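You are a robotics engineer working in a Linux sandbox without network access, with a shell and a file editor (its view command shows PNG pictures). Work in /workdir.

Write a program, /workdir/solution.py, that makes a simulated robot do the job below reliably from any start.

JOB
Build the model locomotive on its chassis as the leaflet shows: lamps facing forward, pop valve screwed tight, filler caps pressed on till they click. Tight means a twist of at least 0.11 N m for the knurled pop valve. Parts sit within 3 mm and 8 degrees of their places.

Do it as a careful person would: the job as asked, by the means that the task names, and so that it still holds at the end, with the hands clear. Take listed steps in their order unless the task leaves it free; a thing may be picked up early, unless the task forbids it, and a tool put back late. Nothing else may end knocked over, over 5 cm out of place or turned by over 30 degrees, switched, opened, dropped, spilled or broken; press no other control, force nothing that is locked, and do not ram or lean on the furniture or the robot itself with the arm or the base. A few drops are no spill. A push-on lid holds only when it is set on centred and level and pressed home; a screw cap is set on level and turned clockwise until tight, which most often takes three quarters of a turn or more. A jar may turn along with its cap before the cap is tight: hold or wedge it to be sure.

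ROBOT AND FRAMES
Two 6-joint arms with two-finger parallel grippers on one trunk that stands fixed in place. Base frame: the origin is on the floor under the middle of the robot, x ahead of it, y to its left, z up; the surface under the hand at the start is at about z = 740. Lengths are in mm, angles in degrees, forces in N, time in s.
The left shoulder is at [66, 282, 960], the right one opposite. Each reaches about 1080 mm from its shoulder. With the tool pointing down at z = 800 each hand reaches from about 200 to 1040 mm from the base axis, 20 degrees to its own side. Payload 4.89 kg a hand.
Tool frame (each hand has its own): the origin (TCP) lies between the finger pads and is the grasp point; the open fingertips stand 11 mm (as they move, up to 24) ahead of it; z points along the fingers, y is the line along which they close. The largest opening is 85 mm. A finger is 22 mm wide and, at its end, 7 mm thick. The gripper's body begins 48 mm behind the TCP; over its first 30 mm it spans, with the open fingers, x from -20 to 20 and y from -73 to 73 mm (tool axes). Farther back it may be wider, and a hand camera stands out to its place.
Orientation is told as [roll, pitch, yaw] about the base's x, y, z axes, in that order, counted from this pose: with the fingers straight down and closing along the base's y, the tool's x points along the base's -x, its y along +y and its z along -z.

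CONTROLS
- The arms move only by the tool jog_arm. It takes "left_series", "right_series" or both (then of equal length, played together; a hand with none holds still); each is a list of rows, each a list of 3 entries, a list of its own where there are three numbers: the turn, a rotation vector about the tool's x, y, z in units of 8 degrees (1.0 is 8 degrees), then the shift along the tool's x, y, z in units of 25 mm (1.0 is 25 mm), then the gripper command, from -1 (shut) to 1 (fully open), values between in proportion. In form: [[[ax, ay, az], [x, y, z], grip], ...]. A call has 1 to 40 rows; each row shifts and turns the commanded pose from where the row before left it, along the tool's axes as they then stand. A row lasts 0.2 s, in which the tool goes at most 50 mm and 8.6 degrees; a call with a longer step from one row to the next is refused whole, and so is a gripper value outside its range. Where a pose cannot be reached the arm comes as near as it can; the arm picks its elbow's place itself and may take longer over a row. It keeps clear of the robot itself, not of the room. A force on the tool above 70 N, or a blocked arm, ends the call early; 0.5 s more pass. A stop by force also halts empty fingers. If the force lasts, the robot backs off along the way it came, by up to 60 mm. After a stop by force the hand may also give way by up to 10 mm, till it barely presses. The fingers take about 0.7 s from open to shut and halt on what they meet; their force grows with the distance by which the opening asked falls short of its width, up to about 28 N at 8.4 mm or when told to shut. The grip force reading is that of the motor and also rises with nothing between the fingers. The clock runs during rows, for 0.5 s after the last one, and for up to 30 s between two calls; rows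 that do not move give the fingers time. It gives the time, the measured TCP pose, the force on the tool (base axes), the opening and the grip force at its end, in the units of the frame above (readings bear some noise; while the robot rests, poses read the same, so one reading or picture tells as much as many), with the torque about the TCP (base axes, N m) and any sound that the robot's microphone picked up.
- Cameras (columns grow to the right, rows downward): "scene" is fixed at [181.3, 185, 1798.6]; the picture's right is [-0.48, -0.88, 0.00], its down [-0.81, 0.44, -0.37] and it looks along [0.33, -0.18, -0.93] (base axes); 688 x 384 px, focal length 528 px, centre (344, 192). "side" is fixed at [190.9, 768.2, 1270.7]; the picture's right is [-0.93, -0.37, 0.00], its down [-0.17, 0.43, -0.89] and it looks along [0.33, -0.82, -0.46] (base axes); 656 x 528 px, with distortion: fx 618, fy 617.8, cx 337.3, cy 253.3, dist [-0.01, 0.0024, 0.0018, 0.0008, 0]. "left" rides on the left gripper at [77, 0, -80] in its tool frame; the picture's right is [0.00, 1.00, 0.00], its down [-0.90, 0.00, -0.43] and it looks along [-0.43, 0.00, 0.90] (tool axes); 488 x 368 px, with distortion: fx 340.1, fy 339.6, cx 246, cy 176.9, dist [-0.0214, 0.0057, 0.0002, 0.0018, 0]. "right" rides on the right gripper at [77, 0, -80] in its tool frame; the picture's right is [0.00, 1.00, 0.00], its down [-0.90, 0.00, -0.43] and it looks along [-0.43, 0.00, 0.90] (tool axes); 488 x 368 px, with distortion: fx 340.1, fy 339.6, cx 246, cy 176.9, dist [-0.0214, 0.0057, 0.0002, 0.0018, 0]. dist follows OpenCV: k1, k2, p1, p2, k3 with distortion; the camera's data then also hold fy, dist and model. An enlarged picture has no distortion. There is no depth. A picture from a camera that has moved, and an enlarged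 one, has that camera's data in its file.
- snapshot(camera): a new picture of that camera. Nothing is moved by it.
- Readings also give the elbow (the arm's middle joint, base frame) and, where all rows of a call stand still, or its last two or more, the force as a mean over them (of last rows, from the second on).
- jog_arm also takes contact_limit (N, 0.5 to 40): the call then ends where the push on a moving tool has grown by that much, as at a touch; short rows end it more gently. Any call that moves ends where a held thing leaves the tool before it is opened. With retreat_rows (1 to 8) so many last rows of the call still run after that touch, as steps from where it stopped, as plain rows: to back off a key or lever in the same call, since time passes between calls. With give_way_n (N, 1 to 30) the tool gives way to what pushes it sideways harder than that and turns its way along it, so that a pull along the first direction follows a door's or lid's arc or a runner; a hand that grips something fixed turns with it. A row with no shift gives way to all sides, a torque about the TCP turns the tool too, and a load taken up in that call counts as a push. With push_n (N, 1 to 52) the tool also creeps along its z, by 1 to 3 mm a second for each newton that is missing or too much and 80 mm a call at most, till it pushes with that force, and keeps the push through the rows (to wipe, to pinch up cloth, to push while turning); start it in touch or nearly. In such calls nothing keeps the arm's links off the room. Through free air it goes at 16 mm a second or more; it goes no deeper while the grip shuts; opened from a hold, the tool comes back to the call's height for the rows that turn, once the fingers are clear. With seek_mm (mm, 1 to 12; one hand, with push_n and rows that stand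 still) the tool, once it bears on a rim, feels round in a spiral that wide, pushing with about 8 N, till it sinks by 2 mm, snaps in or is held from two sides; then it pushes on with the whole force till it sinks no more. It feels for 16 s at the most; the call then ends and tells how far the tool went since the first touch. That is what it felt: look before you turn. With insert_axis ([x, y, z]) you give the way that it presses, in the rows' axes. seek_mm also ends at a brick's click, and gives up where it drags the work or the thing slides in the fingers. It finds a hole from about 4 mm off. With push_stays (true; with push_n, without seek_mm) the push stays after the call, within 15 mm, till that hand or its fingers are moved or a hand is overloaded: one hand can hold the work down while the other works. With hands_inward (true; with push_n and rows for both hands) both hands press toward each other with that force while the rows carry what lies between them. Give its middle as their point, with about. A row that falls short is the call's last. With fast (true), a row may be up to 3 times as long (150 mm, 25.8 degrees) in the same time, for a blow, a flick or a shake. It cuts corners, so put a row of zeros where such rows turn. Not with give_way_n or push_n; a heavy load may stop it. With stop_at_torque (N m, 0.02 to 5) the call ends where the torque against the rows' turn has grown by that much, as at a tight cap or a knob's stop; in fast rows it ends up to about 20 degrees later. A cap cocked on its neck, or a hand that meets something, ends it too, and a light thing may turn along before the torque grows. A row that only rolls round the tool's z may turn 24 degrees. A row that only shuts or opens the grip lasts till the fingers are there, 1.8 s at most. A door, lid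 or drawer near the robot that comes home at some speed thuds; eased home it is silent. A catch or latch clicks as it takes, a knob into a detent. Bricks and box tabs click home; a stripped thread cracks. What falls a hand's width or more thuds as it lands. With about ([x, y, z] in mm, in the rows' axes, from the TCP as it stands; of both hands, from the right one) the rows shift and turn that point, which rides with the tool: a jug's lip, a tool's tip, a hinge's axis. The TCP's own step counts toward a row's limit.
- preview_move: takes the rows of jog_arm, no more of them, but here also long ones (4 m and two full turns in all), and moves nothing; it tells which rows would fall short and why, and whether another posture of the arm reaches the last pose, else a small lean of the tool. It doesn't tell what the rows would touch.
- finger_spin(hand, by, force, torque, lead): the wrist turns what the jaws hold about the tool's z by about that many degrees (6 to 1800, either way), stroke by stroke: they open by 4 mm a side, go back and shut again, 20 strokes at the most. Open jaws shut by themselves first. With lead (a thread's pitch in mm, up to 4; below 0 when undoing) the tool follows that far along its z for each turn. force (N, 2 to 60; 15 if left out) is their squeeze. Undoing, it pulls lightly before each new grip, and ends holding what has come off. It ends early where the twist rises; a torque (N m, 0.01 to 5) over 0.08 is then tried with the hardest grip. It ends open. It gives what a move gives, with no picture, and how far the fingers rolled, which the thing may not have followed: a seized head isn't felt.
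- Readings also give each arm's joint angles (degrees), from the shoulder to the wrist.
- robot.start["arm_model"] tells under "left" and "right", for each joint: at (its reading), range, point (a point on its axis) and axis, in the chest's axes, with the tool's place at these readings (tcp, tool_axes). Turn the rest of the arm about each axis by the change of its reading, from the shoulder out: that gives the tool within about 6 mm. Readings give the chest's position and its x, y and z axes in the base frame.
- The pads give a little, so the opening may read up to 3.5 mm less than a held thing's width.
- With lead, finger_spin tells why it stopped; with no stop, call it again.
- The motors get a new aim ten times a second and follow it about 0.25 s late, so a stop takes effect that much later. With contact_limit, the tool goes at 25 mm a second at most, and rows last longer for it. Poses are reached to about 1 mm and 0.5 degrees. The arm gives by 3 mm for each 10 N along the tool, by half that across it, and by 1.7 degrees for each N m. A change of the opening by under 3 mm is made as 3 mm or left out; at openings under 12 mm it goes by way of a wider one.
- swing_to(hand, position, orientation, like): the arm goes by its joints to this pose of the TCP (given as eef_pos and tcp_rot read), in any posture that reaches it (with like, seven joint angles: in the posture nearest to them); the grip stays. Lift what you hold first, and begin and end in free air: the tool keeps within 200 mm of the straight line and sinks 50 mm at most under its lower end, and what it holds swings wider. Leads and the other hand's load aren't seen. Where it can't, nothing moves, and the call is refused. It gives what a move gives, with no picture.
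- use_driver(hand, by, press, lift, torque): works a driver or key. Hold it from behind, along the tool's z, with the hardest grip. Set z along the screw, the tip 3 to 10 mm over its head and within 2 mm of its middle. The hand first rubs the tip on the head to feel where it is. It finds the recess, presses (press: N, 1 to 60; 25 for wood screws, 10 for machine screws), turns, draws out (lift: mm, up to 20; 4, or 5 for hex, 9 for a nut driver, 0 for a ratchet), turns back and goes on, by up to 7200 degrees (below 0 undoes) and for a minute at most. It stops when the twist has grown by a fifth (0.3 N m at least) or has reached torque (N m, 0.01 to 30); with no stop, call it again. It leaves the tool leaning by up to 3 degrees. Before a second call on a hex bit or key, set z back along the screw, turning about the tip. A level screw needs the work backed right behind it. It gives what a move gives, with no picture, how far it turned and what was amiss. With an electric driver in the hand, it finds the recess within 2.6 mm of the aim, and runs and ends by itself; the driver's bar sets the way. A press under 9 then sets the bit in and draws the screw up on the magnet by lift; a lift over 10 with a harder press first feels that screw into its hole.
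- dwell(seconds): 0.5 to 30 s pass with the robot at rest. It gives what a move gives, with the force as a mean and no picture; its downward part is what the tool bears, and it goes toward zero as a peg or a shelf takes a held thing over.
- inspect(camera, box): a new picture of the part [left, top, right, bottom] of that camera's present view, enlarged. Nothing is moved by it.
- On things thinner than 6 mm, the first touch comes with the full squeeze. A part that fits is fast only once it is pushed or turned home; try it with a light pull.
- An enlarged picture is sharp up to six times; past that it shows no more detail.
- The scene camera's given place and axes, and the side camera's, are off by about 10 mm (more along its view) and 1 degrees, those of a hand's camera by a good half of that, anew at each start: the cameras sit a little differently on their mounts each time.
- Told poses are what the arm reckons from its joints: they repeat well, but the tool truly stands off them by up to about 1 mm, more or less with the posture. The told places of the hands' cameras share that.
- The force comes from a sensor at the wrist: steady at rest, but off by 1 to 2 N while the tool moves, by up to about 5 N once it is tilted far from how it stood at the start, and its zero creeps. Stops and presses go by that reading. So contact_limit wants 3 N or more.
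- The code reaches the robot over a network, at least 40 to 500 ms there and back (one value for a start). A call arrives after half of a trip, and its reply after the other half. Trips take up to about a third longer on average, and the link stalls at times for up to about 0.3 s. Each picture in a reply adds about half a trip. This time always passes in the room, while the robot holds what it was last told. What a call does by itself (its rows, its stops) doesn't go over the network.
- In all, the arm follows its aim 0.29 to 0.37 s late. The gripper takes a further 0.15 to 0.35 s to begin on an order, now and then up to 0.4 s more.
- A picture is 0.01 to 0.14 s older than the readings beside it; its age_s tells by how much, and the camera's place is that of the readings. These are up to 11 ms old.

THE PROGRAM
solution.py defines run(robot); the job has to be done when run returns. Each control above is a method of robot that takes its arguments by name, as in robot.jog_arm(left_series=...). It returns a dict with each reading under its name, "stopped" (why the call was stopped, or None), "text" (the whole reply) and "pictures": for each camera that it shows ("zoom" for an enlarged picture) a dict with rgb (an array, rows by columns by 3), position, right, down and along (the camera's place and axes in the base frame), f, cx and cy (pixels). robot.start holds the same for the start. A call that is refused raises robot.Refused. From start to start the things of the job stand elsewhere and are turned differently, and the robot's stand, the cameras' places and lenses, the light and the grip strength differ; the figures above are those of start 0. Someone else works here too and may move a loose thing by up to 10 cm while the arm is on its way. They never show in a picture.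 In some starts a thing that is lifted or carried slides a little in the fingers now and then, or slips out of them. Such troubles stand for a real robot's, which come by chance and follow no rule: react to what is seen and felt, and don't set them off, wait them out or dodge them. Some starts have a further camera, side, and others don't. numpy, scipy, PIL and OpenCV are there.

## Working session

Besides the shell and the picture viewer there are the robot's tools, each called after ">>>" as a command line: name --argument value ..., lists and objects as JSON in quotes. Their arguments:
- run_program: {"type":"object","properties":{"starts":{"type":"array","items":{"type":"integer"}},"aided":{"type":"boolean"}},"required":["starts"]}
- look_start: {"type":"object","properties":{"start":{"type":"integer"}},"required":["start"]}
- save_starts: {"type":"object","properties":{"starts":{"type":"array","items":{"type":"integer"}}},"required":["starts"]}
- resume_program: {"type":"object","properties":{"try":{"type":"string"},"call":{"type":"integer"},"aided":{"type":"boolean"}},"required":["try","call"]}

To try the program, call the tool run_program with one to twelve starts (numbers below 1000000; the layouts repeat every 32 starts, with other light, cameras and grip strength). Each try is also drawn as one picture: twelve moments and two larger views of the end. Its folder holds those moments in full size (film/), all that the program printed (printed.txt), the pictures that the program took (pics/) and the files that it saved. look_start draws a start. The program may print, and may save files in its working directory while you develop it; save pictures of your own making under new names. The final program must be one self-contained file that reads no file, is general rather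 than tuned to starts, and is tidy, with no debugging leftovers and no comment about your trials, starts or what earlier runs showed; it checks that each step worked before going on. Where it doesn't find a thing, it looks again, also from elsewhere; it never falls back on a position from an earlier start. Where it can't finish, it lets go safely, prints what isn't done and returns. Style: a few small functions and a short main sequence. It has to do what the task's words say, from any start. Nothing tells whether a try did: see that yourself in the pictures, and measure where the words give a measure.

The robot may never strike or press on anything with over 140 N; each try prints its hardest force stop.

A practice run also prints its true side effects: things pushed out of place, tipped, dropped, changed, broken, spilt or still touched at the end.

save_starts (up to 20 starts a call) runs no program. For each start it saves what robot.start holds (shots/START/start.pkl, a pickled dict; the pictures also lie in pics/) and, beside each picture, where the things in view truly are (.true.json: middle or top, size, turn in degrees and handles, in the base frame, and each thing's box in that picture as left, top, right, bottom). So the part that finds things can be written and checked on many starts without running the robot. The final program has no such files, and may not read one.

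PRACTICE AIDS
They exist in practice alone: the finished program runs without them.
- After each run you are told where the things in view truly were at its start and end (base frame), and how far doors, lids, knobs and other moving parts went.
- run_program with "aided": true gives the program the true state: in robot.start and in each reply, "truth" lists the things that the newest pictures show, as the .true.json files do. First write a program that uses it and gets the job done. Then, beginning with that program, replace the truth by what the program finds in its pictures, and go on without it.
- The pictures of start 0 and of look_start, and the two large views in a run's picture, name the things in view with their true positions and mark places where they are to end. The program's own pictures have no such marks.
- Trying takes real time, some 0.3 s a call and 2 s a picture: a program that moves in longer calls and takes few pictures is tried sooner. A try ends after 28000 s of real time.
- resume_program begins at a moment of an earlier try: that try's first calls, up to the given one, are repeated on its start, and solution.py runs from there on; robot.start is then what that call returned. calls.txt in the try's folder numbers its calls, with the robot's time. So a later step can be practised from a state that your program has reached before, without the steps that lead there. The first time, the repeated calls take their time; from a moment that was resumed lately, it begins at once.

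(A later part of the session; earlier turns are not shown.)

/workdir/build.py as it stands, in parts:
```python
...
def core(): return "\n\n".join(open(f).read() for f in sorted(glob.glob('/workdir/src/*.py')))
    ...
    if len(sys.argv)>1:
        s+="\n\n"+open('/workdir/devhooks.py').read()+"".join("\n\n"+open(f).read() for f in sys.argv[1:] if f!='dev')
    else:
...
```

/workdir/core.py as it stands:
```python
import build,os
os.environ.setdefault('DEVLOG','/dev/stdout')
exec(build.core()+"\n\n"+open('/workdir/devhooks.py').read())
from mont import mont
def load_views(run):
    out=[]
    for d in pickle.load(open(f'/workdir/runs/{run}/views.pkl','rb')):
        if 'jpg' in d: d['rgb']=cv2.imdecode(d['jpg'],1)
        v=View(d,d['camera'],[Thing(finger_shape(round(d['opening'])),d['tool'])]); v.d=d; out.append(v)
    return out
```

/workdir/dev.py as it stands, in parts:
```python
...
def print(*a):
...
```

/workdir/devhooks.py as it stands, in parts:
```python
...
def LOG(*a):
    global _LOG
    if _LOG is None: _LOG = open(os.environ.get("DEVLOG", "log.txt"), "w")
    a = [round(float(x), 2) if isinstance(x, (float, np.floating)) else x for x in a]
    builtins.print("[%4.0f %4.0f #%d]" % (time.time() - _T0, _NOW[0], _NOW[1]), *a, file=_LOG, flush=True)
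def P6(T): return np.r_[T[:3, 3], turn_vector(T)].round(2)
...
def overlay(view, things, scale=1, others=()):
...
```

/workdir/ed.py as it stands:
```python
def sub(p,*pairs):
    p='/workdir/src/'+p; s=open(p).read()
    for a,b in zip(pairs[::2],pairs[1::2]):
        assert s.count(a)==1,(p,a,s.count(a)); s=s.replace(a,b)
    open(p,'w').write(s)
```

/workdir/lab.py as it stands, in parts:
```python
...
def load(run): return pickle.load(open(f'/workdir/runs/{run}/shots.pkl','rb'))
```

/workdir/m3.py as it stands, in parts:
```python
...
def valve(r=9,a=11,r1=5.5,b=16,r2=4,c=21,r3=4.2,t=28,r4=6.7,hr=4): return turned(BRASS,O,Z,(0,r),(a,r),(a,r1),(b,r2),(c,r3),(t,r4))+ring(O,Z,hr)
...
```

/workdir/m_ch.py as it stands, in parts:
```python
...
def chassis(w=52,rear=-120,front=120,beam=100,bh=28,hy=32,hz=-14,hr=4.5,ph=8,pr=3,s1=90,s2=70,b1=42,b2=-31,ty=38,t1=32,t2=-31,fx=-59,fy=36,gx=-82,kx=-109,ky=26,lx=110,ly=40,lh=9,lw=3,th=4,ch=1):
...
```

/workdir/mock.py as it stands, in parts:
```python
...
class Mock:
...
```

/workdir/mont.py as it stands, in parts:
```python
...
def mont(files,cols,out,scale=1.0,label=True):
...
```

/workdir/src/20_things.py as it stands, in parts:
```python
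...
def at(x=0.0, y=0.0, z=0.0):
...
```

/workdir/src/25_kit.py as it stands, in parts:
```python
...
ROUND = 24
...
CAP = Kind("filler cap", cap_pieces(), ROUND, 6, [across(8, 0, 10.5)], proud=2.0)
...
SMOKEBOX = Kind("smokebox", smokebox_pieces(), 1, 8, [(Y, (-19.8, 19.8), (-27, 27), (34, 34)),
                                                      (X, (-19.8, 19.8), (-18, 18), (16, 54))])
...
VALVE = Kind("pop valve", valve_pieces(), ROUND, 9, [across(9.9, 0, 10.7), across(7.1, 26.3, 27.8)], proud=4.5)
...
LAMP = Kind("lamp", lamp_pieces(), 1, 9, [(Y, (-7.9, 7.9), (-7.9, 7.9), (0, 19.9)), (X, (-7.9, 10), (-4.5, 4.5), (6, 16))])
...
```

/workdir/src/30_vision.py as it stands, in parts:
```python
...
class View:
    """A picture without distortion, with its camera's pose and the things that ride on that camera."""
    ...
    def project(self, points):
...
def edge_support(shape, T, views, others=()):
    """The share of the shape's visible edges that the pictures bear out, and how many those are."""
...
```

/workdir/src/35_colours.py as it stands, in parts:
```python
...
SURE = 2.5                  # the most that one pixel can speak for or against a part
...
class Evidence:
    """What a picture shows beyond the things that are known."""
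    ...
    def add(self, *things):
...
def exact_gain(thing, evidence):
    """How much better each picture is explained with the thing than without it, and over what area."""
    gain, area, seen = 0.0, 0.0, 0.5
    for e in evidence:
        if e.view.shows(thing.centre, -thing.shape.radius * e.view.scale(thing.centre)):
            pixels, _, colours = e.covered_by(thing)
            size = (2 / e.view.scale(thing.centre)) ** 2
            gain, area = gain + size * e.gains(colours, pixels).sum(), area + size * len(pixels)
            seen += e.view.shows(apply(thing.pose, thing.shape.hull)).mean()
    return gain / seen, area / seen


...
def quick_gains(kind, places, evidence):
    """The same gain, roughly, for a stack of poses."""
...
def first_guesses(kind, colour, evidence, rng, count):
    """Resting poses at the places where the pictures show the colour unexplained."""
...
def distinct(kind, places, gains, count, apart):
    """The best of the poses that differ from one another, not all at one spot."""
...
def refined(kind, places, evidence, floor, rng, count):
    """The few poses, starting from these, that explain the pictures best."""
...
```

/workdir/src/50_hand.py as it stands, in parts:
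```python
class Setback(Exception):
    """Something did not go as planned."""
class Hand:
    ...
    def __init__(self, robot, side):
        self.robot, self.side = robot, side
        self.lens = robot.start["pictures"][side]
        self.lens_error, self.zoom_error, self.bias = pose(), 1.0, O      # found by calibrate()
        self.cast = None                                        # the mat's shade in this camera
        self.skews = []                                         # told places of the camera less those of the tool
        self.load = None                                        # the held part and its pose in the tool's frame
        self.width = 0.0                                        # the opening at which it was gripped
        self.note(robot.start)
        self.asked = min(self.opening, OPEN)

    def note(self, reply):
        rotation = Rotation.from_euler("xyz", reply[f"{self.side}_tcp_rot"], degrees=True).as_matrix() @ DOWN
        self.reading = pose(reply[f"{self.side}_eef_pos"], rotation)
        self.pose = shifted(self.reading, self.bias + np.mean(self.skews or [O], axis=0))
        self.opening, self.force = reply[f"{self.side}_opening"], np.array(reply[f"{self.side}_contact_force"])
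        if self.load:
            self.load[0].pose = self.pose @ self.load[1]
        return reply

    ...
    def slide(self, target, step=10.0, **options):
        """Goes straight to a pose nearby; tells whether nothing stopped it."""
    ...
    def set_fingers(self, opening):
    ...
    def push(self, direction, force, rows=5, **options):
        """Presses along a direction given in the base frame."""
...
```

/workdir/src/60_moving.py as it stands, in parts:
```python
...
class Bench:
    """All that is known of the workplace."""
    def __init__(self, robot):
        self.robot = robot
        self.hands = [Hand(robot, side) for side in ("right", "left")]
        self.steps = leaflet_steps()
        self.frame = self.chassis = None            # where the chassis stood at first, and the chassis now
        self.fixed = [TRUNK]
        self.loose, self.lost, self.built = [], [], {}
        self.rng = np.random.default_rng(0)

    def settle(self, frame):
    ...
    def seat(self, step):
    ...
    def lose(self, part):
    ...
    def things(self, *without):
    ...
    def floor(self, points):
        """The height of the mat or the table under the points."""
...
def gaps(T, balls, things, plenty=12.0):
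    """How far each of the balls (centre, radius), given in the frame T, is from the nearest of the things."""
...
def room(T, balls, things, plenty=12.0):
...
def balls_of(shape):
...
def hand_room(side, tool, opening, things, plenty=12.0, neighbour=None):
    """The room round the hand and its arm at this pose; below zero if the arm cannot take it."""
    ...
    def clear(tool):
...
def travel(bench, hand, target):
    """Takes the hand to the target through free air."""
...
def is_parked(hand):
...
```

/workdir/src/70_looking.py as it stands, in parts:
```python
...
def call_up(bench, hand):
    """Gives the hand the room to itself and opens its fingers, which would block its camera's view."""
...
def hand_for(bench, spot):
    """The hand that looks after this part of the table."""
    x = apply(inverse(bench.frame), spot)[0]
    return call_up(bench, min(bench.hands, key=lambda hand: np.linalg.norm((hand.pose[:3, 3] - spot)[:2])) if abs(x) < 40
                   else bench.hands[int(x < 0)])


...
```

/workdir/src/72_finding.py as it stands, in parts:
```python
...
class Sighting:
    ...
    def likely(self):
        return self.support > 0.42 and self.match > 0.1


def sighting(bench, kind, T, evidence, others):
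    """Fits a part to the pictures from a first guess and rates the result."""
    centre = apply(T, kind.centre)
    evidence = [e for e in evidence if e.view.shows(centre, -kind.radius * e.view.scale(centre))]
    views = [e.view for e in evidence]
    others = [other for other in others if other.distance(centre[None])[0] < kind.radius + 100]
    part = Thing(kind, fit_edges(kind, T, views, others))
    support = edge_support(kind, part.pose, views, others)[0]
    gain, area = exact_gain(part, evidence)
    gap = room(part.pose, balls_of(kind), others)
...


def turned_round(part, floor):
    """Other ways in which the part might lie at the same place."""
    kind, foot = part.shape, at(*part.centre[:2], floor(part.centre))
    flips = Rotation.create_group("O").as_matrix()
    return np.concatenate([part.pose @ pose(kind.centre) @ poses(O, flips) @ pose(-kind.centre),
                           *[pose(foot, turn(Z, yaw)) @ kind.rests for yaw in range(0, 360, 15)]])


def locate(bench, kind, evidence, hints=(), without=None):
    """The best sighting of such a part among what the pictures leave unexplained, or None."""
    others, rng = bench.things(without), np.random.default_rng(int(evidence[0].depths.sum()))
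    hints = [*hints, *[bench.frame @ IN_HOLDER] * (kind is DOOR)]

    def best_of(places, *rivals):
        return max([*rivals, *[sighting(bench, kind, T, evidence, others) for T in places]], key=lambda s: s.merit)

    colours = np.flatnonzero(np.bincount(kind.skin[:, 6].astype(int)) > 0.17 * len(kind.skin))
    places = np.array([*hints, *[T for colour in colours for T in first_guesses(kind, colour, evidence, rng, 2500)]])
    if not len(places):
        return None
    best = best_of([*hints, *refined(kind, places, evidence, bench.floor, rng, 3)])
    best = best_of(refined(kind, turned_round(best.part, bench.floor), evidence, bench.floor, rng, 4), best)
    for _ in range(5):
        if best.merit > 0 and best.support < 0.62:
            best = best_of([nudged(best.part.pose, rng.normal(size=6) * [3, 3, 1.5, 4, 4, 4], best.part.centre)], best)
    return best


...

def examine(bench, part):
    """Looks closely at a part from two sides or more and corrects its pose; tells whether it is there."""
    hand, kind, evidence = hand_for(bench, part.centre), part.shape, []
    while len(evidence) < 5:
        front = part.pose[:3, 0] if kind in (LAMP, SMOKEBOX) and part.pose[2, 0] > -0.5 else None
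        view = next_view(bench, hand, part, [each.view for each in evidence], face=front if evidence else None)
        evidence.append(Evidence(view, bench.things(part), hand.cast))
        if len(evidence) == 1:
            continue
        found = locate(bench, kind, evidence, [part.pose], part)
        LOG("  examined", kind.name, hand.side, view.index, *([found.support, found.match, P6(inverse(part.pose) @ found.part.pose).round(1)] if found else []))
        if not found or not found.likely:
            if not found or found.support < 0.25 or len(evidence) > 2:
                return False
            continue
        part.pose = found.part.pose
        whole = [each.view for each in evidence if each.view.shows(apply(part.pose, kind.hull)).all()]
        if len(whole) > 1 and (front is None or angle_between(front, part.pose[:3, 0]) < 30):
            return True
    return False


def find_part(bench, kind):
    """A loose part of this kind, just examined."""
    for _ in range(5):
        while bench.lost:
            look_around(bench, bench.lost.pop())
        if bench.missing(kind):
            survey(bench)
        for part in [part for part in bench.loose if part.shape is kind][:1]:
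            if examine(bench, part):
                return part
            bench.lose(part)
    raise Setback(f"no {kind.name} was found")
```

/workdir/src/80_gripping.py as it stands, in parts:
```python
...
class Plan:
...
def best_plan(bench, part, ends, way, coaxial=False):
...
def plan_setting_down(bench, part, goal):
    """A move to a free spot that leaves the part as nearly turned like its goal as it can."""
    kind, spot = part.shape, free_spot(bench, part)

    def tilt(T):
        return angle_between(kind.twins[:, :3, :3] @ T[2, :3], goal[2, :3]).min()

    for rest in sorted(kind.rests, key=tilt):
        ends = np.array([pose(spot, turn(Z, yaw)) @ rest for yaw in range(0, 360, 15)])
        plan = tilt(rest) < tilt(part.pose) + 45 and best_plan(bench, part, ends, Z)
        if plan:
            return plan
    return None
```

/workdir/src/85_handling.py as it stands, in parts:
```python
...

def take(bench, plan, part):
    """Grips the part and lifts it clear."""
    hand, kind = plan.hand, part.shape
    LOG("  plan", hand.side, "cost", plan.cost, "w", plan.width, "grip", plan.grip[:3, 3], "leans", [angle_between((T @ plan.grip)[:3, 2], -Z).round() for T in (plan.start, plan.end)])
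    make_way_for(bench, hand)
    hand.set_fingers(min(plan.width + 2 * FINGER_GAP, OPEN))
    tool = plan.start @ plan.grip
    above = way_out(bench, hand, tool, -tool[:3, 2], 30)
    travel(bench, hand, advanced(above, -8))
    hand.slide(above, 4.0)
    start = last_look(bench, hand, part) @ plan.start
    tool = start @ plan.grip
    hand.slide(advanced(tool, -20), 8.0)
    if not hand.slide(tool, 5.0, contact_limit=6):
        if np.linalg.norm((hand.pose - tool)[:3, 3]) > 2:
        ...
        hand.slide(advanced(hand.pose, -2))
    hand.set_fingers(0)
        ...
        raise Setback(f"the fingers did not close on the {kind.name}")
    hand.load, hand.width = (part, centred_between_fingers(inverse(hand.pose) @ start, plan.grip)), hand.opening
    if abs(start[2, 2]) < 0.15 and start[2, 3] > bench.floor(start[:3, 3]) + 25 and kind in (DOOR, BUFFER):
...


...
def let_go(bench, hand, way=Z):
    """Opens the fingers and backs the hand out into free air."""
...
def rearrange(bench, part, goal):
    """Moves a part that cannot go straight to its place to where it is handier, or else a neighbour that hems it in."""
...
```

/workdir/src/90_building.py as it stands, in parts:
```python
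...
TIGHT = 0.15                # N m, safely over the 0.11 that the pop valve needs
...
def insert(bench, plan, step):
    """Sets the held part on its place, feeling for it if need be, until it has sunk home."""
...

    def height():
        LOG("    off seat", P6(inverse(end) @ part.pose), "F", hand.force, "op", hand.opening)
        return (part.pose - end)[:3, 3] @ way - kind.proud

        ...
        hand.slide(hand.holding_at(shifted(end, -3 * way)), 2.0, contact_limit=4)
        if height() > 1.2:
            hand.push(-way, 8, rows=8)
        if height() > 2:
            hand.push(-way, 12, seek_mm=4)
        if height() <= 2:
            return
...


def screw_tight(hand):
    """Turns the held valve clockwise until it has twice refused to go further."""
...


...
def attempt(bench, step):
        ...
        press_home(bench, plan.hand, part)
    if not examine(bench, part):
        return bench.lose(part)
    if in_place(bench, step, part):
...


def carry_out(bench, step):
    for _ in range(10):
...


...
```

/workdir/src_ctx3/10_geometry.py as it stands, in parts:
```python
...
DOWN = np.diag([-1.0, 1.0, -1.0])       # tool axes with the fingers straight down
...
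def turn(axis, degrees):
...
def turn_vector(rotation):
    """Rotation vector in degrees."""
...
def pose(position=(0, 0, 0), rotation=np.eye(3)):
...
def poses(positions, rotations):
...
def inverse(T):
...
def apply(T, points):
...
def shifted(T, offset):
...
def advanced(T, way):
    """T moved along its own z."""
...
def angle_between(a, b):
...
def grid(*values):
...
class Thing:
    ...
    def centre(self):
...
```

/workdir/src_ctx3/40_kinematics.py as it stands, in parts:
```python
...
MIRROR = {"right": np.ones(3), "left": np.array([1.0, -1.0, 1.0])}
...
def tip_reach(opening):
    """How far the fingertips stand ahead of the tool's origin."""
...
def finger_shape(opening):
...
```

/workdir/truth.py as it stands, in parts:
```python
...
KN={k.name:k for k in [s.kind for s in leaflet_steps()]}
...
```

View /workdir/v/b.png

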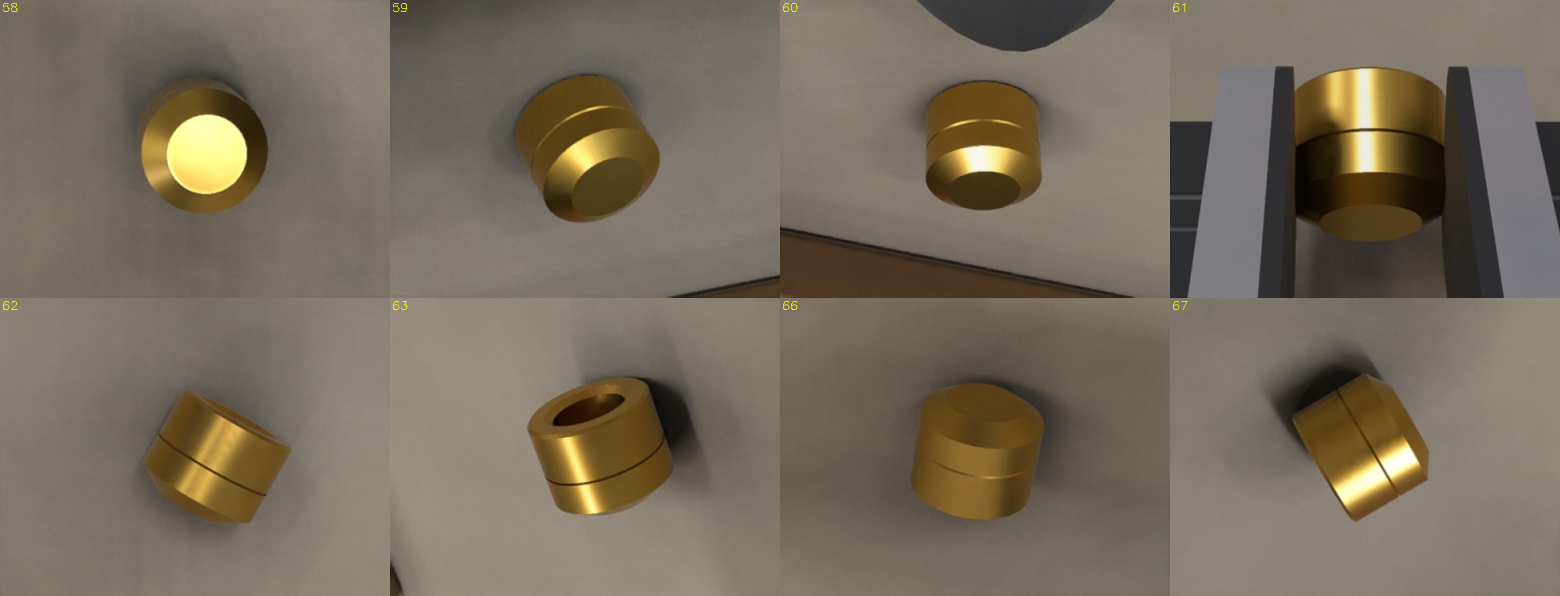

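```bash
cd /workdir; export OMP_NUM_THREADS=1 OPENBLAS_NUM_THREADS=1; cat > scene.py <<'EOF'
"""rebuilds bench + evidence from saved views"""
import glob
exec(open('truth.py').read()); exec(open('mock.py').read())
_D={}
def saved(run):
    if run not in _D:
        _D.clear(); _D[run]=pickle.load(open(sorted(glob.glob('/workdir/runs/'+run+'*'))[-1]+'/views.pkl','rb'))
    return _D[run]
def view_at(run,i):
    d=dict(saved(run)[i])
    if 'jpg' in d: d['rgb']=cv2.imdecode(d['jpg'],1)
    v=View(d,d['camera'],[Thing(finger_shape(round(d['opening'])),d['tool'])]); v.d=d; v.index=i; return v
def bench_at(run,i):
    d=saved(run)[i]; b=Bench(Mock(0)); b.settle(d['frame']); b.chassis.pose=d.get('chassis',d['frame']); th=[Thing(KN[n],T) for n,T in d['known']]; n=d.get('nloose',len(th))
    b.loose=th[:n]; b.built=dict(zip(b.steps,th[n:])); return b
def target(b,v,kind=None):
    c=[t for t in (*b.loose,*b.built.values()) if kind in (None,t.shape)]
    return min(c,key=lambda t:np.linalg.norm(v.project(t.centre)-v.size/2))
EOF
cat > t18.py <<'EOF'
import core,sys
from core import *
exec(open('scene.py').read())
_s=sighting
def sighting(bench,kind,T,*a):
    s=_s(bench,kind,T,*a); print('   ',angle_between(T[:3,2],Z).round(),'->',angle_between(s.part.pose[:3,2],Z).round(),(apply(inverse(bench.frame),s.part.centre)).round(1),'%.2f %.2f %.0f'%(s.support,s.match,s.merit)); return s
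core.sighting=sighting
run=sys.argv[1]; idx=list(map(int,sys.argv[2:])); b=bench_at(run,idx[-1]); V=[view_at(run,i) for i in idx]; p=target(b,V[-1]); E=[Evidence(v,b.things(p),v.d['cast']) for v in V]
s=locate(b,p.shape,E,[p.pose],p); print(p.shape.name,s.support,angle_between(s.part.pose[:3,2],Z))
print('upright'); u=sighting(b,p.shape,pose(p.centre-p.shape.centre),E,b.things(p))
mont([overlay(v,[x.part]) for x in (s,u) for v in V],4,'v/a.png',0.9)
EOF
python3 t18.py 015 58 59
```

```text
    180.0 -> 179.0 [-27.4 -94.7 -66.6] 0.66 0.91 164
    163.0 -> 168.0 [-26.1 -94.4 -66.4] 0.49 0.91 84
    94.0 -> 89.0 [-27.6 -94.5 -64.6] 0.37 0.88 47
    95.0 -> 102.0 [-26.4 -94.7 -64.7] 0.37 0.87 48
    169.0 -> 174.0 [-26.9 -95.1 -66.4] 0.58 0.94 127
    86.0 -> 87.0 [-27.6 -94.4 -64.7] 0.38 0.88 50
    96.0 -> 101.0 [-26.4 -94.7 -64.6] 0.37 0.87 48
    94.0 -> 91.0 [-26.9 -96.  -65.7] 0.36 0.88 45
filler cap 0.6606982442899134 179.2901986615501
upright
    0.0 -> 1.0 [-27.4 -94.7 -64.2] 0.81 0.91 283
```

View /workdir/v/a.png

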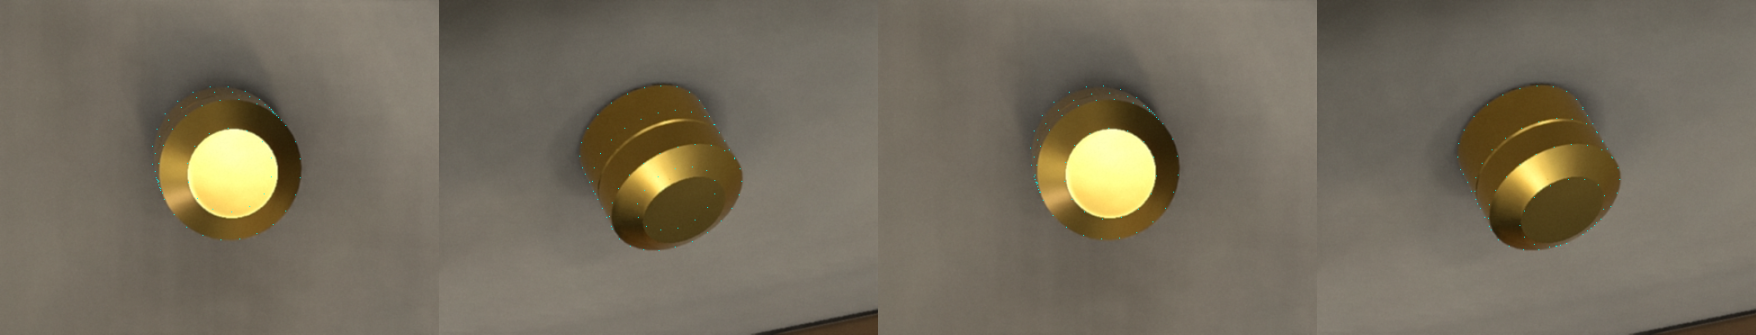

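```bash
cd /workdir; export OMP_NUM_THREADS=1 OPENBLAS_NUM_THREADS=1; python3 - <<'EOF'
from ed import sub
sub('72_finding.py','''def turned_round(part, floor):
    """Other ways in which the part might lie at the same place."""
    kind, foot = part.shape, at(*part.centre[:2], floor(part.centre))
    flips = Rotation.create_group("O").as_matrix()
    return np.concatenate([part.pose @ pose(kind.centre) @ poses(O, flips) @ pose(-kind.centre),
                           *[pose(foot, turn(Z, yaw)) @ kind.rests for yaw in range(0, 360, 15)]])
''','''def turned_round(part, evidence, floor, rng):
    """Other ways in which the part might lie at the same place: flipped about its middle, or at rest on any side."""
    kind, foot = part.shape, at(*part.centre[:2], floor(part.centre))
    flips = part.pose @ pose(kind.centre) @ poses(O, Rotation.create_group("O").as_matrix()) @ pose(-kind.centre)
    groups = [flips, *[np.array([pose(foot, turn(Z, yaw)) @ rest for yaw in range(0, 360, 15)]) for rest in kind.rests]]
    gains = [quick_gains(kind, group, evidence) for group in groups]
    enough = 0.6 * max(each.max() for each in gains)
    return [*refined(kind, np.concatenate(groups), evidence, floor, rng, 3),
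            *[T for group, each in zip(groups, gains) if each.max() > enough
              for T in distinct(kind, group[each > enough], each[each > enough], 5 if group is flips else 1, 0.5)]]
''','''    best = best_of(refined(kind, turned_round(best.part, bench.floor), evidence, bench.floor, rng, 4), best)
''','''    best = best_of(turned_round(best.part, evidence, bench.floor, rng), best)
    if kind in (LAMP, SMOKEBOX):
        best = best_of([best.part.pose @ pose(O, turn(Z, yaw)) for yaw in (90, 180, 270)], best)
''')
sub('80_gripping.py','''    for rest in sorted(kind.rests, key=tilt):
        ends = np.array([pose(spot, turn(Z, yaw)) @ rest for yaw in range(0, 360, 15)])
        plan = tilt(rest) < tilt(part.pose) + 45 and best_plan(bench, part, ends, Z)
        if plan:
            return plan
    return None''','''    for rest in sorted(kind.rests, key=tilt):
        for drop in (0, 3, 6) if tilt(rest) < tilt(part.pose) - 45 else (0,) if tilt(rest) < tilt(part.pose) + 45 else ():
            ends = np.array([pose(spot + drop * Z, turn(Z, yaw)) @ rest for yaw in range(0, 360, 15)])
            plan = best_plan(bench, part, ends, Z)
            if plan:
                return plan
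    return None''')
EOF
cat > t19.py <<'EOF'
"""re-runs close-up locate on all examine pairs of a run: t19.py RUN"""
import core,sys
from core import *
exec(open('scene.py').read())
run=sys.argv[1]; D=saved(run)
if run=='013':
    log=open(glob.glob('runs/013*')[0]+'/log.txt').read(); import re
    pairs=[(int(a),int(b)) for a,b in re.findall(r'views \[(\d+), (\d+)\]',log)]
else: pairs=[(i-1,i) for i in range(1,len(D)) if 'examine' in D[i]['by'] and 'examine' in D[i-1]['by'] and (i+1==len(D) or 'examine' not in D[i+1]['by'])]
for idx in pairs:
    b=bench_at(run,idx[-1]); V=[view_at(run,i) for i in idx]; p=target(b,V[-1]); t0=time.time()
    cast=V[0].d.get('cast'); 
    if cast is None: cast=Evidence(view_at(run,0 if V[0].d['side']=='right' else 6),bench_at(run,0).things()).cast
    E=[Evidence(v,b.things(p),cast) for v in V]
    s=locate(b,p.shape,E,[p.pose],p); d=[inverse(p.pose@tw)@s.part.pose for tw in p.shape.twins]
    print(idx,'%-15s %.2f %.2f  moved %.1f turned %.0f tilt %.0f  %.1fs'%(p.shape.name,s.support,s.match,np.linalg.norm(s.part.centre-p.centre),min(np.linalg.norm(turn_vector(x)) for x in d) if len(d)<24 else angle_between(p.pose[:3,2],s.part.pose[:3,2]),angle_between(s.part.pose[:3,2],Z),time.time()-t0))
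EOF
python3 t19.py 015 & python3 t19.py 013 > /tmp/o13; wait; cat /tmp/o13
```

```text
(44, 45) side tank       0.81 0.91  moved 1.7 turned 0 tilt 1  1.4s
(51, 52) side tank       0.89 0.96  moved 0.8 turned 1 tilt 15  1.4s
(58, 59) filler cap      0.80 0.91  moved 2.2 turned 179 tilt 1  2.2s
(62, 63) filler cap      0.73 0.92  moved 3.4 turned 179 tilt 91  1.0s
(66, 67) filler cap      0.74 0.92  moved 0.6 turned 1 tilt 91  0.9s
(70, 71) filler cap      0.74 0.90  moved 0.5 turned 1 tilt 91  0.9s
(74, 75) filler cap      0.75 0.93  moved 0.8 turned 1 tilt 91  0.8s
(78, 79) filler cap      0.75 0.94  moved 0.3 turned 3 tilt 93  1.1s
(82, 83) filler cap      0.74 0.92  moved 1.9 turned 1 tilt 91  0.9s
(86, 87) filler cap      0.74 0.95  moved 0.3 turned 3 tilt 93  0.9s
(90, 91) filler cap      0.75 0.94  moved 0.8 turned 3 tilt 93  0.9s
(94, 95) filler cap      0.73 0.95  moved 0.4 turned 3 tilt 93  0.9s
(12, 13) side tank       0.82 0.97  moved 0.5 turned 1 tilt 0  2.4s
(17, 18) side tank       0.91 0.98  moved 0.3 turned 1 tilt 0  3.2s
(19, 20) side tank       0.92 0.98  moved 1.0 turned 1 tilt 0  2.0s
(24, 25) side tank       0.77 0.99  moved 0.7 turned 1 tilt 0  2.6s
(26, 27) filler cap      0.82 0.97  moved 2.0 turned 1 tilt 1  1.6s
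(31, 32) filler cap      0.91 0.37  moved 0.9 turned 0 tilt 0  2.5s
(33, 34) filler cap      0.76 0.97  moved 2.4 turned 2 tilt 0  1.4s
(38, 39) filler cap      0.91 0.39  moved 1.0 turned 0 tilt 0  2.3s
(40, 41) boiler          0.79 0.90  moved 1.0 turned 1 tilt 0  4.7s
(45, 46) boiler          0.74 0.79  moved 0.2 turned 0 tilt 0  5.1s
(47, 48) smokebox        0.67 0.56  moved 1.1 turned 1 tilt 1  4.1s
(52, 53) smokebox        0.78 0.17  moved 0.6 turned 1 tilt 0  4.0s
(54, 55) chimney         0.88 0.55  moved 0.9 turned 0 tilt 0  1.4s
(59, 60) chimney         0.74 0.26  moved 0.8 turned 0 tilt 0  2.3s
(61, 62) dome            0.76 0.99  moved 5.9 turned 3 tilt 0  2.5s
(66, 67) dome            0.91 0.74  moved 1.2 turned 2 tilt 0  3.8s
(68, 69) pop valve       0.76 0.95  moved 0.8 turned 1 tilt 90  2.4s
(72, 73) pop valve       0.78 0.97  moved 1.3 turned 0 tilt 90  1.9s
(76, 77) pop valve       0.80 0.98  moved 1.4 turned 0 tilt 0  1.7s
(81, 82) pop valve       0.84 0.48  moved 0.5 turned 1 tilt 0  3.2s
(83, 84) smokebox door   0.73 0.08  moved 0.6 turned 0 tilt 92  1.7s
(88, 89) smokebox door   0.41 0.37  moved 37.3 turned 84 tilt 7  3.4s
(90, 91) gas tank        0.81 0.93  moved 2.0 turned 0 tilt 0  2.3s
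(95, 96) gas tank        0.86 0.97  moved 0.8 turned 0 tilt 0  3.1s
(97, 98) coal bunker     0.72 0.78  moved 1.7 turned 1 tilt 0  2.6s
(102, 103) coal bunker     0.77 0.55  moved 0.0 turned 0 tilt 0  2.8s
(104, 105) cab front       0.77 0.84  moved 1.7 turned 3 tilt 0  3.2s
(109, 110) cab front       0.75 0.71  moved 0.7 turned 0 tilt 0  5.3s
(111, 112) cab roof        0.86 0.80  moved 10.5 turned 173 tilt 173  2.7s
(113, 114) buffer          0.75 0.68  moved 0.2 turned 1 tilt 93  1.9s
(118, 119) buffer          0.65 0.87  moved 63.9 turned 16 tilt 104  1.9s
(120, 121) buffer          0.75 0.71  moved 0.9 turned 1 tilt 77  1.8s
(125, 126) buffer          0.48 0.35  moved 40.4 turned 90 tilt 5  2.4s
(127, 128) lamp            0.68 0.48  moved 1.3 turned 1 tilt 1  2.5s
(131, 132) lamp            0.77 0.22  moved 0.4 turned 2 tilt 1  2.6s
(136, 137) lamp            0.76 0.42  moved 0.5 turned 2 tilt 3  4.1s
(138, 139) lamp            0.79 0.79  moved 0.9 turned 1 tilt 1  3.4s
(142, 143) lamp            0.80 0.40  moved 0.3 turned 2 tilt 1  2.5s
(147, 148) lamp            0.72 0.68  moved 0.5 turned 1 tilt 1  2.7s
```

```bash
cd /workdir; export OMP_NUM_THREADS=1 OPENBLAS_NUM_THREADS=1; O=1 python3 vw.py 013 88 89 111 112 118 119 125 126
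```

```text
(no output)
```

View /workdir/v/a.png

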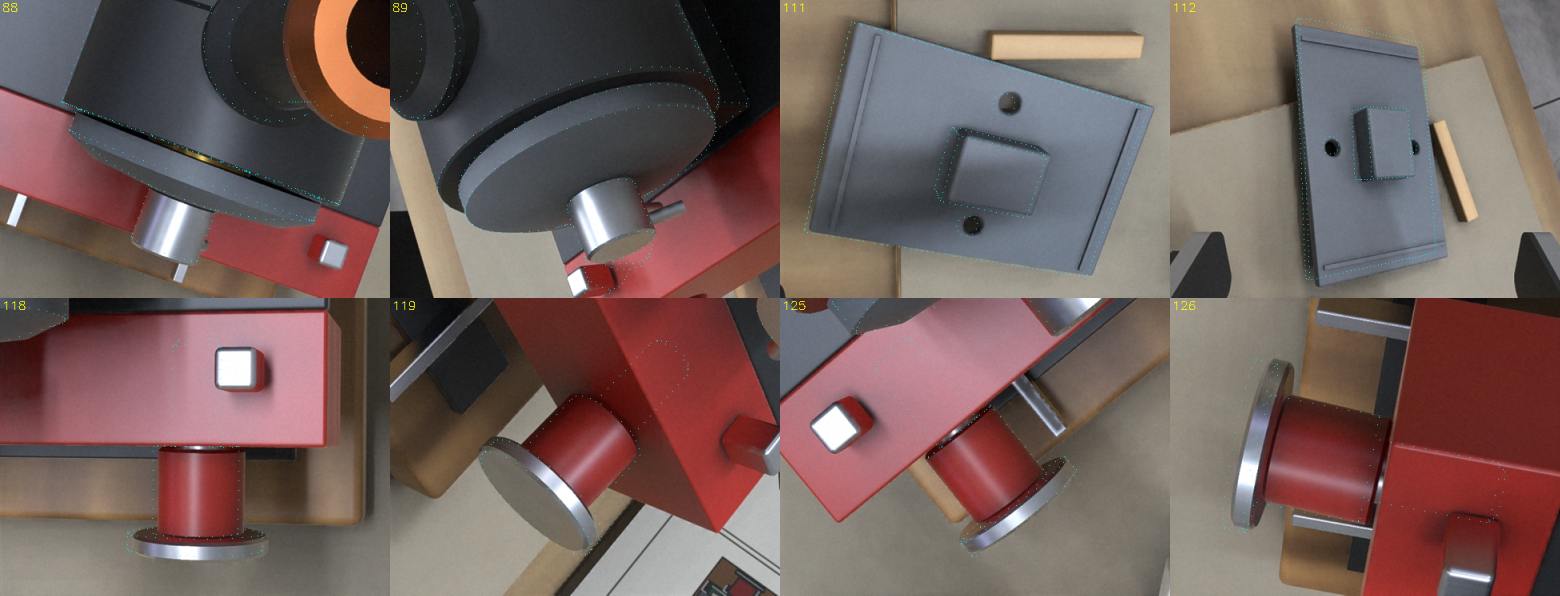

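```bash
cd /workdir; export OMP_NUM_THREADS=1 OPENBLAS_NUM_THREADS=1; sed -i "s/E=\[Evidence(v,b.things(p),v.d\['cast'\]) for v in V\]/E=[Evidence(v,b.things(p),v.d.get('cast',Evidence(view_at(run,0 if v.d['side']=='right' else 6),bench_at(run,0).things()).cast)) for v in V]/; s/'%.2f %.2f %.0f'%(s.support,s.match,s.merit))/'%.2f %.2f %.0f'%(s.support,s.match,s.merit),edge_support(kind,s.part.pose,V,a[1])[1],room(s.part.pose,balls_of(kind),a[1]).round(1))/" t18.py; python3 t18.py 013 111 112
```

```text
    9.0 -> 8.0 [331.9 -96.  -57.6] 0.73 0.80 5135 722 -0.2
    6.0 -> 7.0 [331.8 -96.  -57.4] 0.73 0.80 5155 722 -0.2
    175.0 -> 173.0 [331.8 -94.4 -69.5] 0.86 0.79 5249 492 -4.5
    156.0 -> 157.0 [318.2 -72.5 -52.5] 0.21 0.30 143 313 -1.4
    9.0 -> 7.0 [331.8 -96.  -57.5] 0.73 0.80 5164 722 -0.2
    171.0 -> 173.0 [331.8 -94.4 -69.5] 0.85 0.80 5280 492 -4.4
    105.0 -> 106.0 [316.8 -80.6 -44.3] 0.19 0.47 102 402 -4.4
    173.0 -> 173.0 [331.8 -94.4 -69.5] 0.86 0.80 5289 492 -4.4
    0.0 -> 4.0 [332.1 -94.3 -63. ] 0.43 0.73 1482 697 -3.0
    180.0 -> 173.0 [331.8 -94.4 -69.5] 0.85 0.79 5240 492 -4.5
cab roof 0.8553894406139433 172.50654547948724
upright
    0.0 -> 1.0 [331.7 -96.9 -59.6] 0.23 0.60 377 673 -2.5
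```

View /workdir/v/a.png

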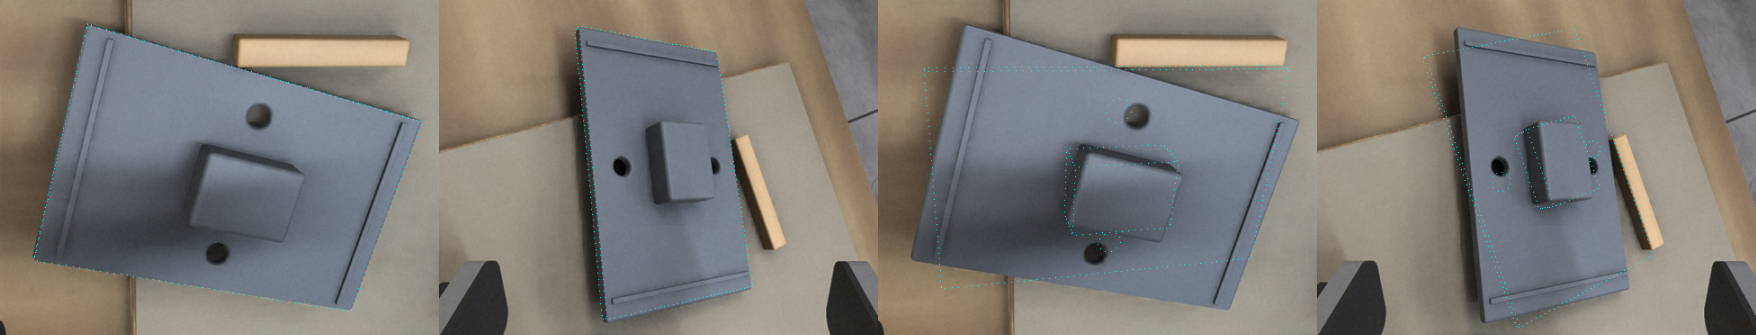

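```bash
cd /workdir; export OMP_NUM_THREADS=1 OPENBLAS_NUM_THREADS=1; python3 - <<'EOF'
from ed import sub
sub('35_colours.py','''    """How much better each picture is explained with the thing than without it, and over what area."""''',
'''    """How much better the pictures are explained with the thing than without it, over what area and in how many."""''',
'return gain / seen, area / seen','return gain, area, seen')
sub('72_finding.py','''    support = edge_support(kind, part.pose, views, others)[0]
    gain, area = exact_gain(part, evidence)
    gap = room(part.pose, balls_of(kind), others)
    belief = np.exp(-(max(abs(gap) - 1.5, 0) / 6) ** 2) * (1.0 if part.pose[2, 2] > 0.9 else 0.85)
    return Sighting(part, support, gain / max(area, 1) / SURE, max(gain, 0) * support ** 2 * belief)
''','''    support, count = edge_support(kind, part.pose, views, others)
    gain, area, seen = exact_gain(part, evidence)
    match, spaces = gain / max(area, 1) / SURE, gaps(part.pose, balls_of(kind), others)
    astray = max(spaces.min(), -spaces[balls_of(kind)[:, 2] >= 0].min())       # afloat, or sunk into something
    belief = (0.1 + np.exp(-(max(astray - 1.5, 0) / 5) ** 2)) * (1.0 if part.pose[2, 2] > 0.9 else 0.85)
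    return Sighting(part, support, match, max(match + 0.2, 0) * support ** 2 * belief * area * count ** 0.5 / seen ** 1.5)
''','self.support > 0.42 and self.match > 0.1','self.support > 0.45 and self.match > -0.1',
'''def locate(bench, kind, evidence, hints=(), without=None):
    """The best sighting of such a part among what the pictures leave unexplained, or None."""
''','''def locate(bench, kind, evidence, hints=(), without=None, search=True):
    """The best sighting of such a part at the hinted places or among what the pictures leave unexplained, or None."""
''','''    colours = np.flatnonzero(np.bincount(kind.skin[:, 6].astype(int)) > 0.17 * len(kind.skin))
    places = np.array([*hints, *[T for colour in colours for T in first_guesses(kind, colour, evidence, rng, 2500)]])
    if not len(places):
        return None
    best = best_of([*hints, *refined(kind, places, evidence, bench.floor, rng, 3)])
    best = best_of(turned_round(best.part, evidence, bench.floor, rng), best)
    if kind in (LAMP, SMOKEBOX):
''','''    colours = np.flatnonzero(np.bincount(kind.skin[:, 6].astype(int)) > 0.17 * len(kind.skin)) if search else []
    places = np.array([*hints, *[T for colour in colours for T in first_guesses(kind, colour, evidence, rng, 2500)]])
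    if not len(places):
        return None
    best = best_of(hints[:1] if not search else [*hints, *refined(kind, places, evidence, bench.floor, rng, 3)])
    if search:
        best = best_of(turned_round(best.part, evidence, bench.floor, rng), best)
    if kind in (LAMP, SMOKEBOX):
''','def examine(bench, part):','def examine(bench, part, search=True):','[part.pose], part)','[part.pose], part, search)')
sub('70_looking.py','''    """The hand that looks after this part of the table."""
    x = apply(inverse(bench.frame), spot)[0]
    return call_up(bench, min(bench.hands, key=lambda hand: np.linalg.norm((hand.pose[:3, 3] - spot)[:2])) if abs(x) < 40
                   else bench.hands[int(x < 0)])
''','''    """The hand that looks after this part of the table; near the middle, the one that is already at work."""
    x = apply(inverse(bench.frame), spot)[0]
    return call_up(bench, max(bench.hands, key=lambda hand: MIRROR[hand.side][1] * x - 280 * is_parked(hand)))
''')
sub('90_building.py','''    if not examine(bench, part):
        return bench.lose(part)''','''    if not examine(bench, part, search=False):
        return bench.lose(part)''')
EOF
sed -i 's/s=locate(b,p.shape,E,\[p.pose\],p); d=/s=locate(b,p.shape,E,[p.pose],p,search=not(p.centre[2]>800)); d=/' t19.py
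python3 t12.py 014_start0 014_start1 014_start3 & python3 t19.py 013 > /tmp/o13; wait; awk '$(NF-5)>2.5 || $(NF-3)>5' /tmp/o13; sort -k4 /tmp/o13 | grep -E "door|buffer|roof|lamp"
```

```text
014_start0
  side tank       sup 0.73 match 0.90 merit  22061  d   3.7  tilt   5/ 15 dyaw   -0  1.1s
  buffer          sup 0.72 match 0.39 merit   1391  d   0.7  tilt  78/ 17 dyaw    0  1.1s
  time 30
014_start1
  time 28
014_start3
  coal bunker     sup 0.54 match 0.74 merit  26011  d   5.8 cab front tilt   2/  0 dyaw   -1  4.0s
  cab front       sup 0.59 match 0.76 merit  17091  d   5.4 coal bunker tilt   1/  0 dyaw   -1  2.9s
  cab roof        sup 0.70 match 0.47 merit  18146  d  10.0  tilt 167/ 14 dyaw    0  1.0s
  lamp            sup 0.77 match 0.62 merit    844  d   1.8  tilt   3/  0 dyaw  -88  1.1s
  time 29
(61, 62) dome            0.76 0.99  moved 5.9 turned 3 tilt 0  3.4s
(111, 112) cab roof        0.73 0.80  moved 1.7 turned 7 tilt 7  1.3s
(127, 128) lamp            0.68 0.48  moved 1.3 turned 1 tilt 1  2.0s
(147, 148) lamp            0.72 0.68  moved 0.5 turned 1 tilt 2  2.0s
(136, 137) lamp            0.76 0.42  moved 0.5 turned 2 tilt 3  1.7s
(131, 132) lamp            0.77 0.22  moved 0.4 turned 2 tilt 1  1.4s
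(138, 139) lamp            0.79 0.79  moved 0.9 turned 1 tilt 1  2.5s
(142, 143) lamp            0.80 0.40  moved 0.3 turned 2 tilt 1  1.8s
(125, 126) buffer          0.64 0.09  moved 0.7 turned 3 tilt 90  1.2s
(113, 114) buffer          0.75 0.68  moved 0.2 turned 1 tilt 93  1.3s
(120, 121) buffer          0.75 0.71  moved 0.9 turned 1 tilt 77  1.6s
(118, 119) buffer          0.78 0.21  moved 0.6 turned 0 tilt 92  1.5s
(83, 84) smokebox door   0.73 0.08  moved 0.6 turned 0 tilt 92  1.5s
(88, 89) smokebox door   0.77 -0.24  moved 0.3 turned 0 tilt 91  1.9s
(111, 112) cab roof        0.73 0.80  moved 1.7 turned 7 tilt 7  1.3s
```

```bash
cd /workdir; export OMP_NUM_THREADS=1 OPENBLAS_NUM_THREADS=1; python3 - <<'EOF'
from ed import sub
sub('72_finding.py','self.support > 0.45 and self.match > -0.1','self.support > (0.45 if self.match > 0.1 else 0.55)','max(match + 0.2, 0) *','max(match + 0.2, 0.05) *',
'''def find_part(bench, kind):
    """A loose part of this kind, just examined."""
''','''def find_part(bench, kind, near):
    """The nearest loose part of this kind, just examined."""
''','''        for part in [part for part in bench.loose if part.shape is kind][:1]:
            if examine(bench, part):
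                return part
            bench.lose(part)
''','''        parts = [part for part in bench.loose if part.shape is kind]
        if parts:
            part = min(parts, key=lambda part: np.linalg.norm(part.centre - near))
            if examine(bench, part):
                return part
            bench.lose(part)
''')
sub('85_handling.py','''def take(bench, plan, part):
    """Grips the part and lifts it clear."""
''','''def grasp(bench, plan, part):
    """Closes the fingers on the part; returns the pose at which they found it."""
''','''    hand.load, hand.width = (part, centred''','''    return start


def take(bench, plan, part):
    """Grips the part and lifts it clear."""
    hand, kind, start = plan.hand, part.shape, grasp(bench, plan, part)
    hand.load, hand.width = (part, centred''')
sub('60_moving.py','''        self.rng =''','''        self.fastened = set()                       # the steps whose part has clicked or come tight
        self.rng =''')
sub('50_hand.py','''        if self.load:
            self.load[0].pose''','''        self.clicked |= "snap" in str(reply.get("heard"))
        if self.load:
            self.load[0].pose''','''        self.note(robot.start)
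''','''        self.clicked = False
        self.note(robot.start)
''')
s=open('src/90_building.py').read()
s=s[:s.index('def screw_tight')]+'''def put_on(bench, step, part):
    """Puts the part on its place, or else makes it easier to get at."""
    kind, goal = step.kind, bench.seat(step)
    plan = best_plan(bench, part, goal @ kind.twins, goal[:3, 2], coaxial=kind is VALVE)
    if not plan:
        return rearrange(bench, part, goal)
    take(bench, plan, part)
    insert(bench, plan, step)
    part.pose = advanced(bench.seat(step) @ inverse(goal) @ plan.end, kind.proud)
    let_go(bench, plan.hand, plan.way)
    if not examine(bench, part, search=False):
        bench.lose(part)


def screw_tight(bench, valve):
    """Turns the valve clockwise until it has twice refused to go further."""
    valve.pose = pose(valve.pose[:3, 3], bench.chassis.pose[:3, :3])
    plan = best_plan(bench, valve, [valve.pose @ twin for twin in VALVE.twins], Z, coaxial=True)
    if not plan:
        raise Setback("the pop valve cannot be gripped for turning")
    hand, refusals = plan.hand, 0
    grasp(bench, plan, valve)
    top = hand.pose[2, 3]
    for _ in range(8):
        reply = hand.note(bench.robot.finger_spin(hand=hand.side, by=720, torque=TIGHT, lead=1.5))
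        refusals = refusals + 1 if "rose to the torque" in reply["text"] else 0
        LOG("  sunk", top - hand.pose[2, 3], hand.force)
        if refusals == 2:
            break
    valve.pose = shifted(valve.pose, (hand.pose[2, 3] - top) * Z)
    let_go(bench, hand)
    return refusals == 2


def press_home(bench, cap):
    """Presses a cap down with the shut fingertips until it clicks."""
    hand = hand_for(bench, cap.centre)
    over = apply(cap.pose, cap.shape.hull[:, 2].max() * Z) + (tip_reach(0) + 10) * Z
    tools = [pose(over, turn(Z, yaw) @ turn(Y, lean) @ DOWN) for yaw, lean in grid(range(0, 360, 15), [0])]
    tool = max(tools, key=lambda T: min(hand_room(hand.side, advanced(T, 10), 0, bench.things(cap)), 8)
               - np.linalg.norm(turn_vector(T @ inverse(hand.pose))) / 100)
    hand.set_fingers(0)
    travel(bench, hand, advanced(tool, -8))
    hand.slide(advanced(tool, 4), 3.0)
    hand.slide(advanced(tool, 14), 2.0, contact_limit=4)
    LOG("  touched", (inverse(tool) @ hand.pose)[:3, 3] - [0, 0, 10], hand.force)
    for force in (32, 45):
        if not hand.clicked:
            hand.push(-Z, force, rows=10)
    LOG("  pressed", hand.clicked, (inverse(tool) @ hand.pose)[:3, 3] - [0, 0, 10], hand.force)
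    hand.slide(advanced(tool, -25))
    cap.pose = advanced(cap.pose, -CAP.proud * hand.clicked)
    return hand.clicked


def in_place(bench, step, part, proud=0.0):
    """Whether the part, as last seen, sits well within the job's tolerances, or no more than so much too high."""
    kind, offsets = step.kind, np.linalg.inv(bench.seat(step) @ step.kind.twins) @ part.pose
    shift = apply(inverse(bench.seat(step)), part.centre) - kind.centre
    angle = (angle_between(offsets[0][:3, 2], Z) if len(offsets) == ROUND
             else min(np.linalg.norm(turn_vector(offset)) for offset in offsets))
    LOG(*["  in place?", kind.name, shift, angle] * int(np.linalg.norm(shift) < 20))
    return part in bench.loose and np.linalg.norm(shift - np.clip(shift[2], 0, proud) * Z) < 2.5 and angle < 7


def attempt(bench, step):
    """Brings a step of the leaflet as far as it can, and enters it as built once it has been seen to be right."""
    kind = step.kind
    part = find_part(bench, kind, bench.seat(step)[:3, 3])
    if not in_place(bench, step, part, kind.proud):
        bench.fastened.discard(step)
        for hand in bench.hands:
            hand.clicked = False
        put_on(bench, step, part)
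    if kind.proud and step not in bench.fastened and in_place(bench, step, part, kind.proud):
        if not (screw_tight if kind is VALVE else press_home)(bench, part):
            raise Setback(f"the {kind.name} is not fast yet")
        bench.fastened.add(step)
        if not examine(bench, part, search=False):
            bench.lose(part)
    if in_place(bench, step, part):
        bench.loose.remove(part)
        bench.built[step] = part


'''+s[s.index('def carry_out'):]
open('src/90_building.py','w').write(s)
p='devhooks.py'; s=open(p).read()
s=s.replace("    global _LOG\n","    global _LOG\n    if not a: return\n"); open(p,'w').write(s)
sub('90_building.py','''        LOG("    off seat", P6(inverse(end) @ part.pose), "F", hand.force, "op", hand.opening)
''','','''        if height() > 1.2:
            hand.push(-way, 8, rows=8)
        if height() > 2:
            hand.push(-way, 12, seek_mm=4)
''','''        LOG("    touch", P6(inverse(end) @ part.pose), "F", hand.force, "op", hand.opening)
        if height() > 1.2:
            hand.push(-way, 8, rows=8)
            LOG("    push", P6(inverse(end) @ part.pose), "F", hand.force)
        if height() > 2:
            hand.push(-way, 12, seek_mm=4)
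            LOG("    seek", P6(inverse(end) @ part.pose), "F", hand.force)
''')
EOF
python3 build.py dev
```

```text
1920 lines
```

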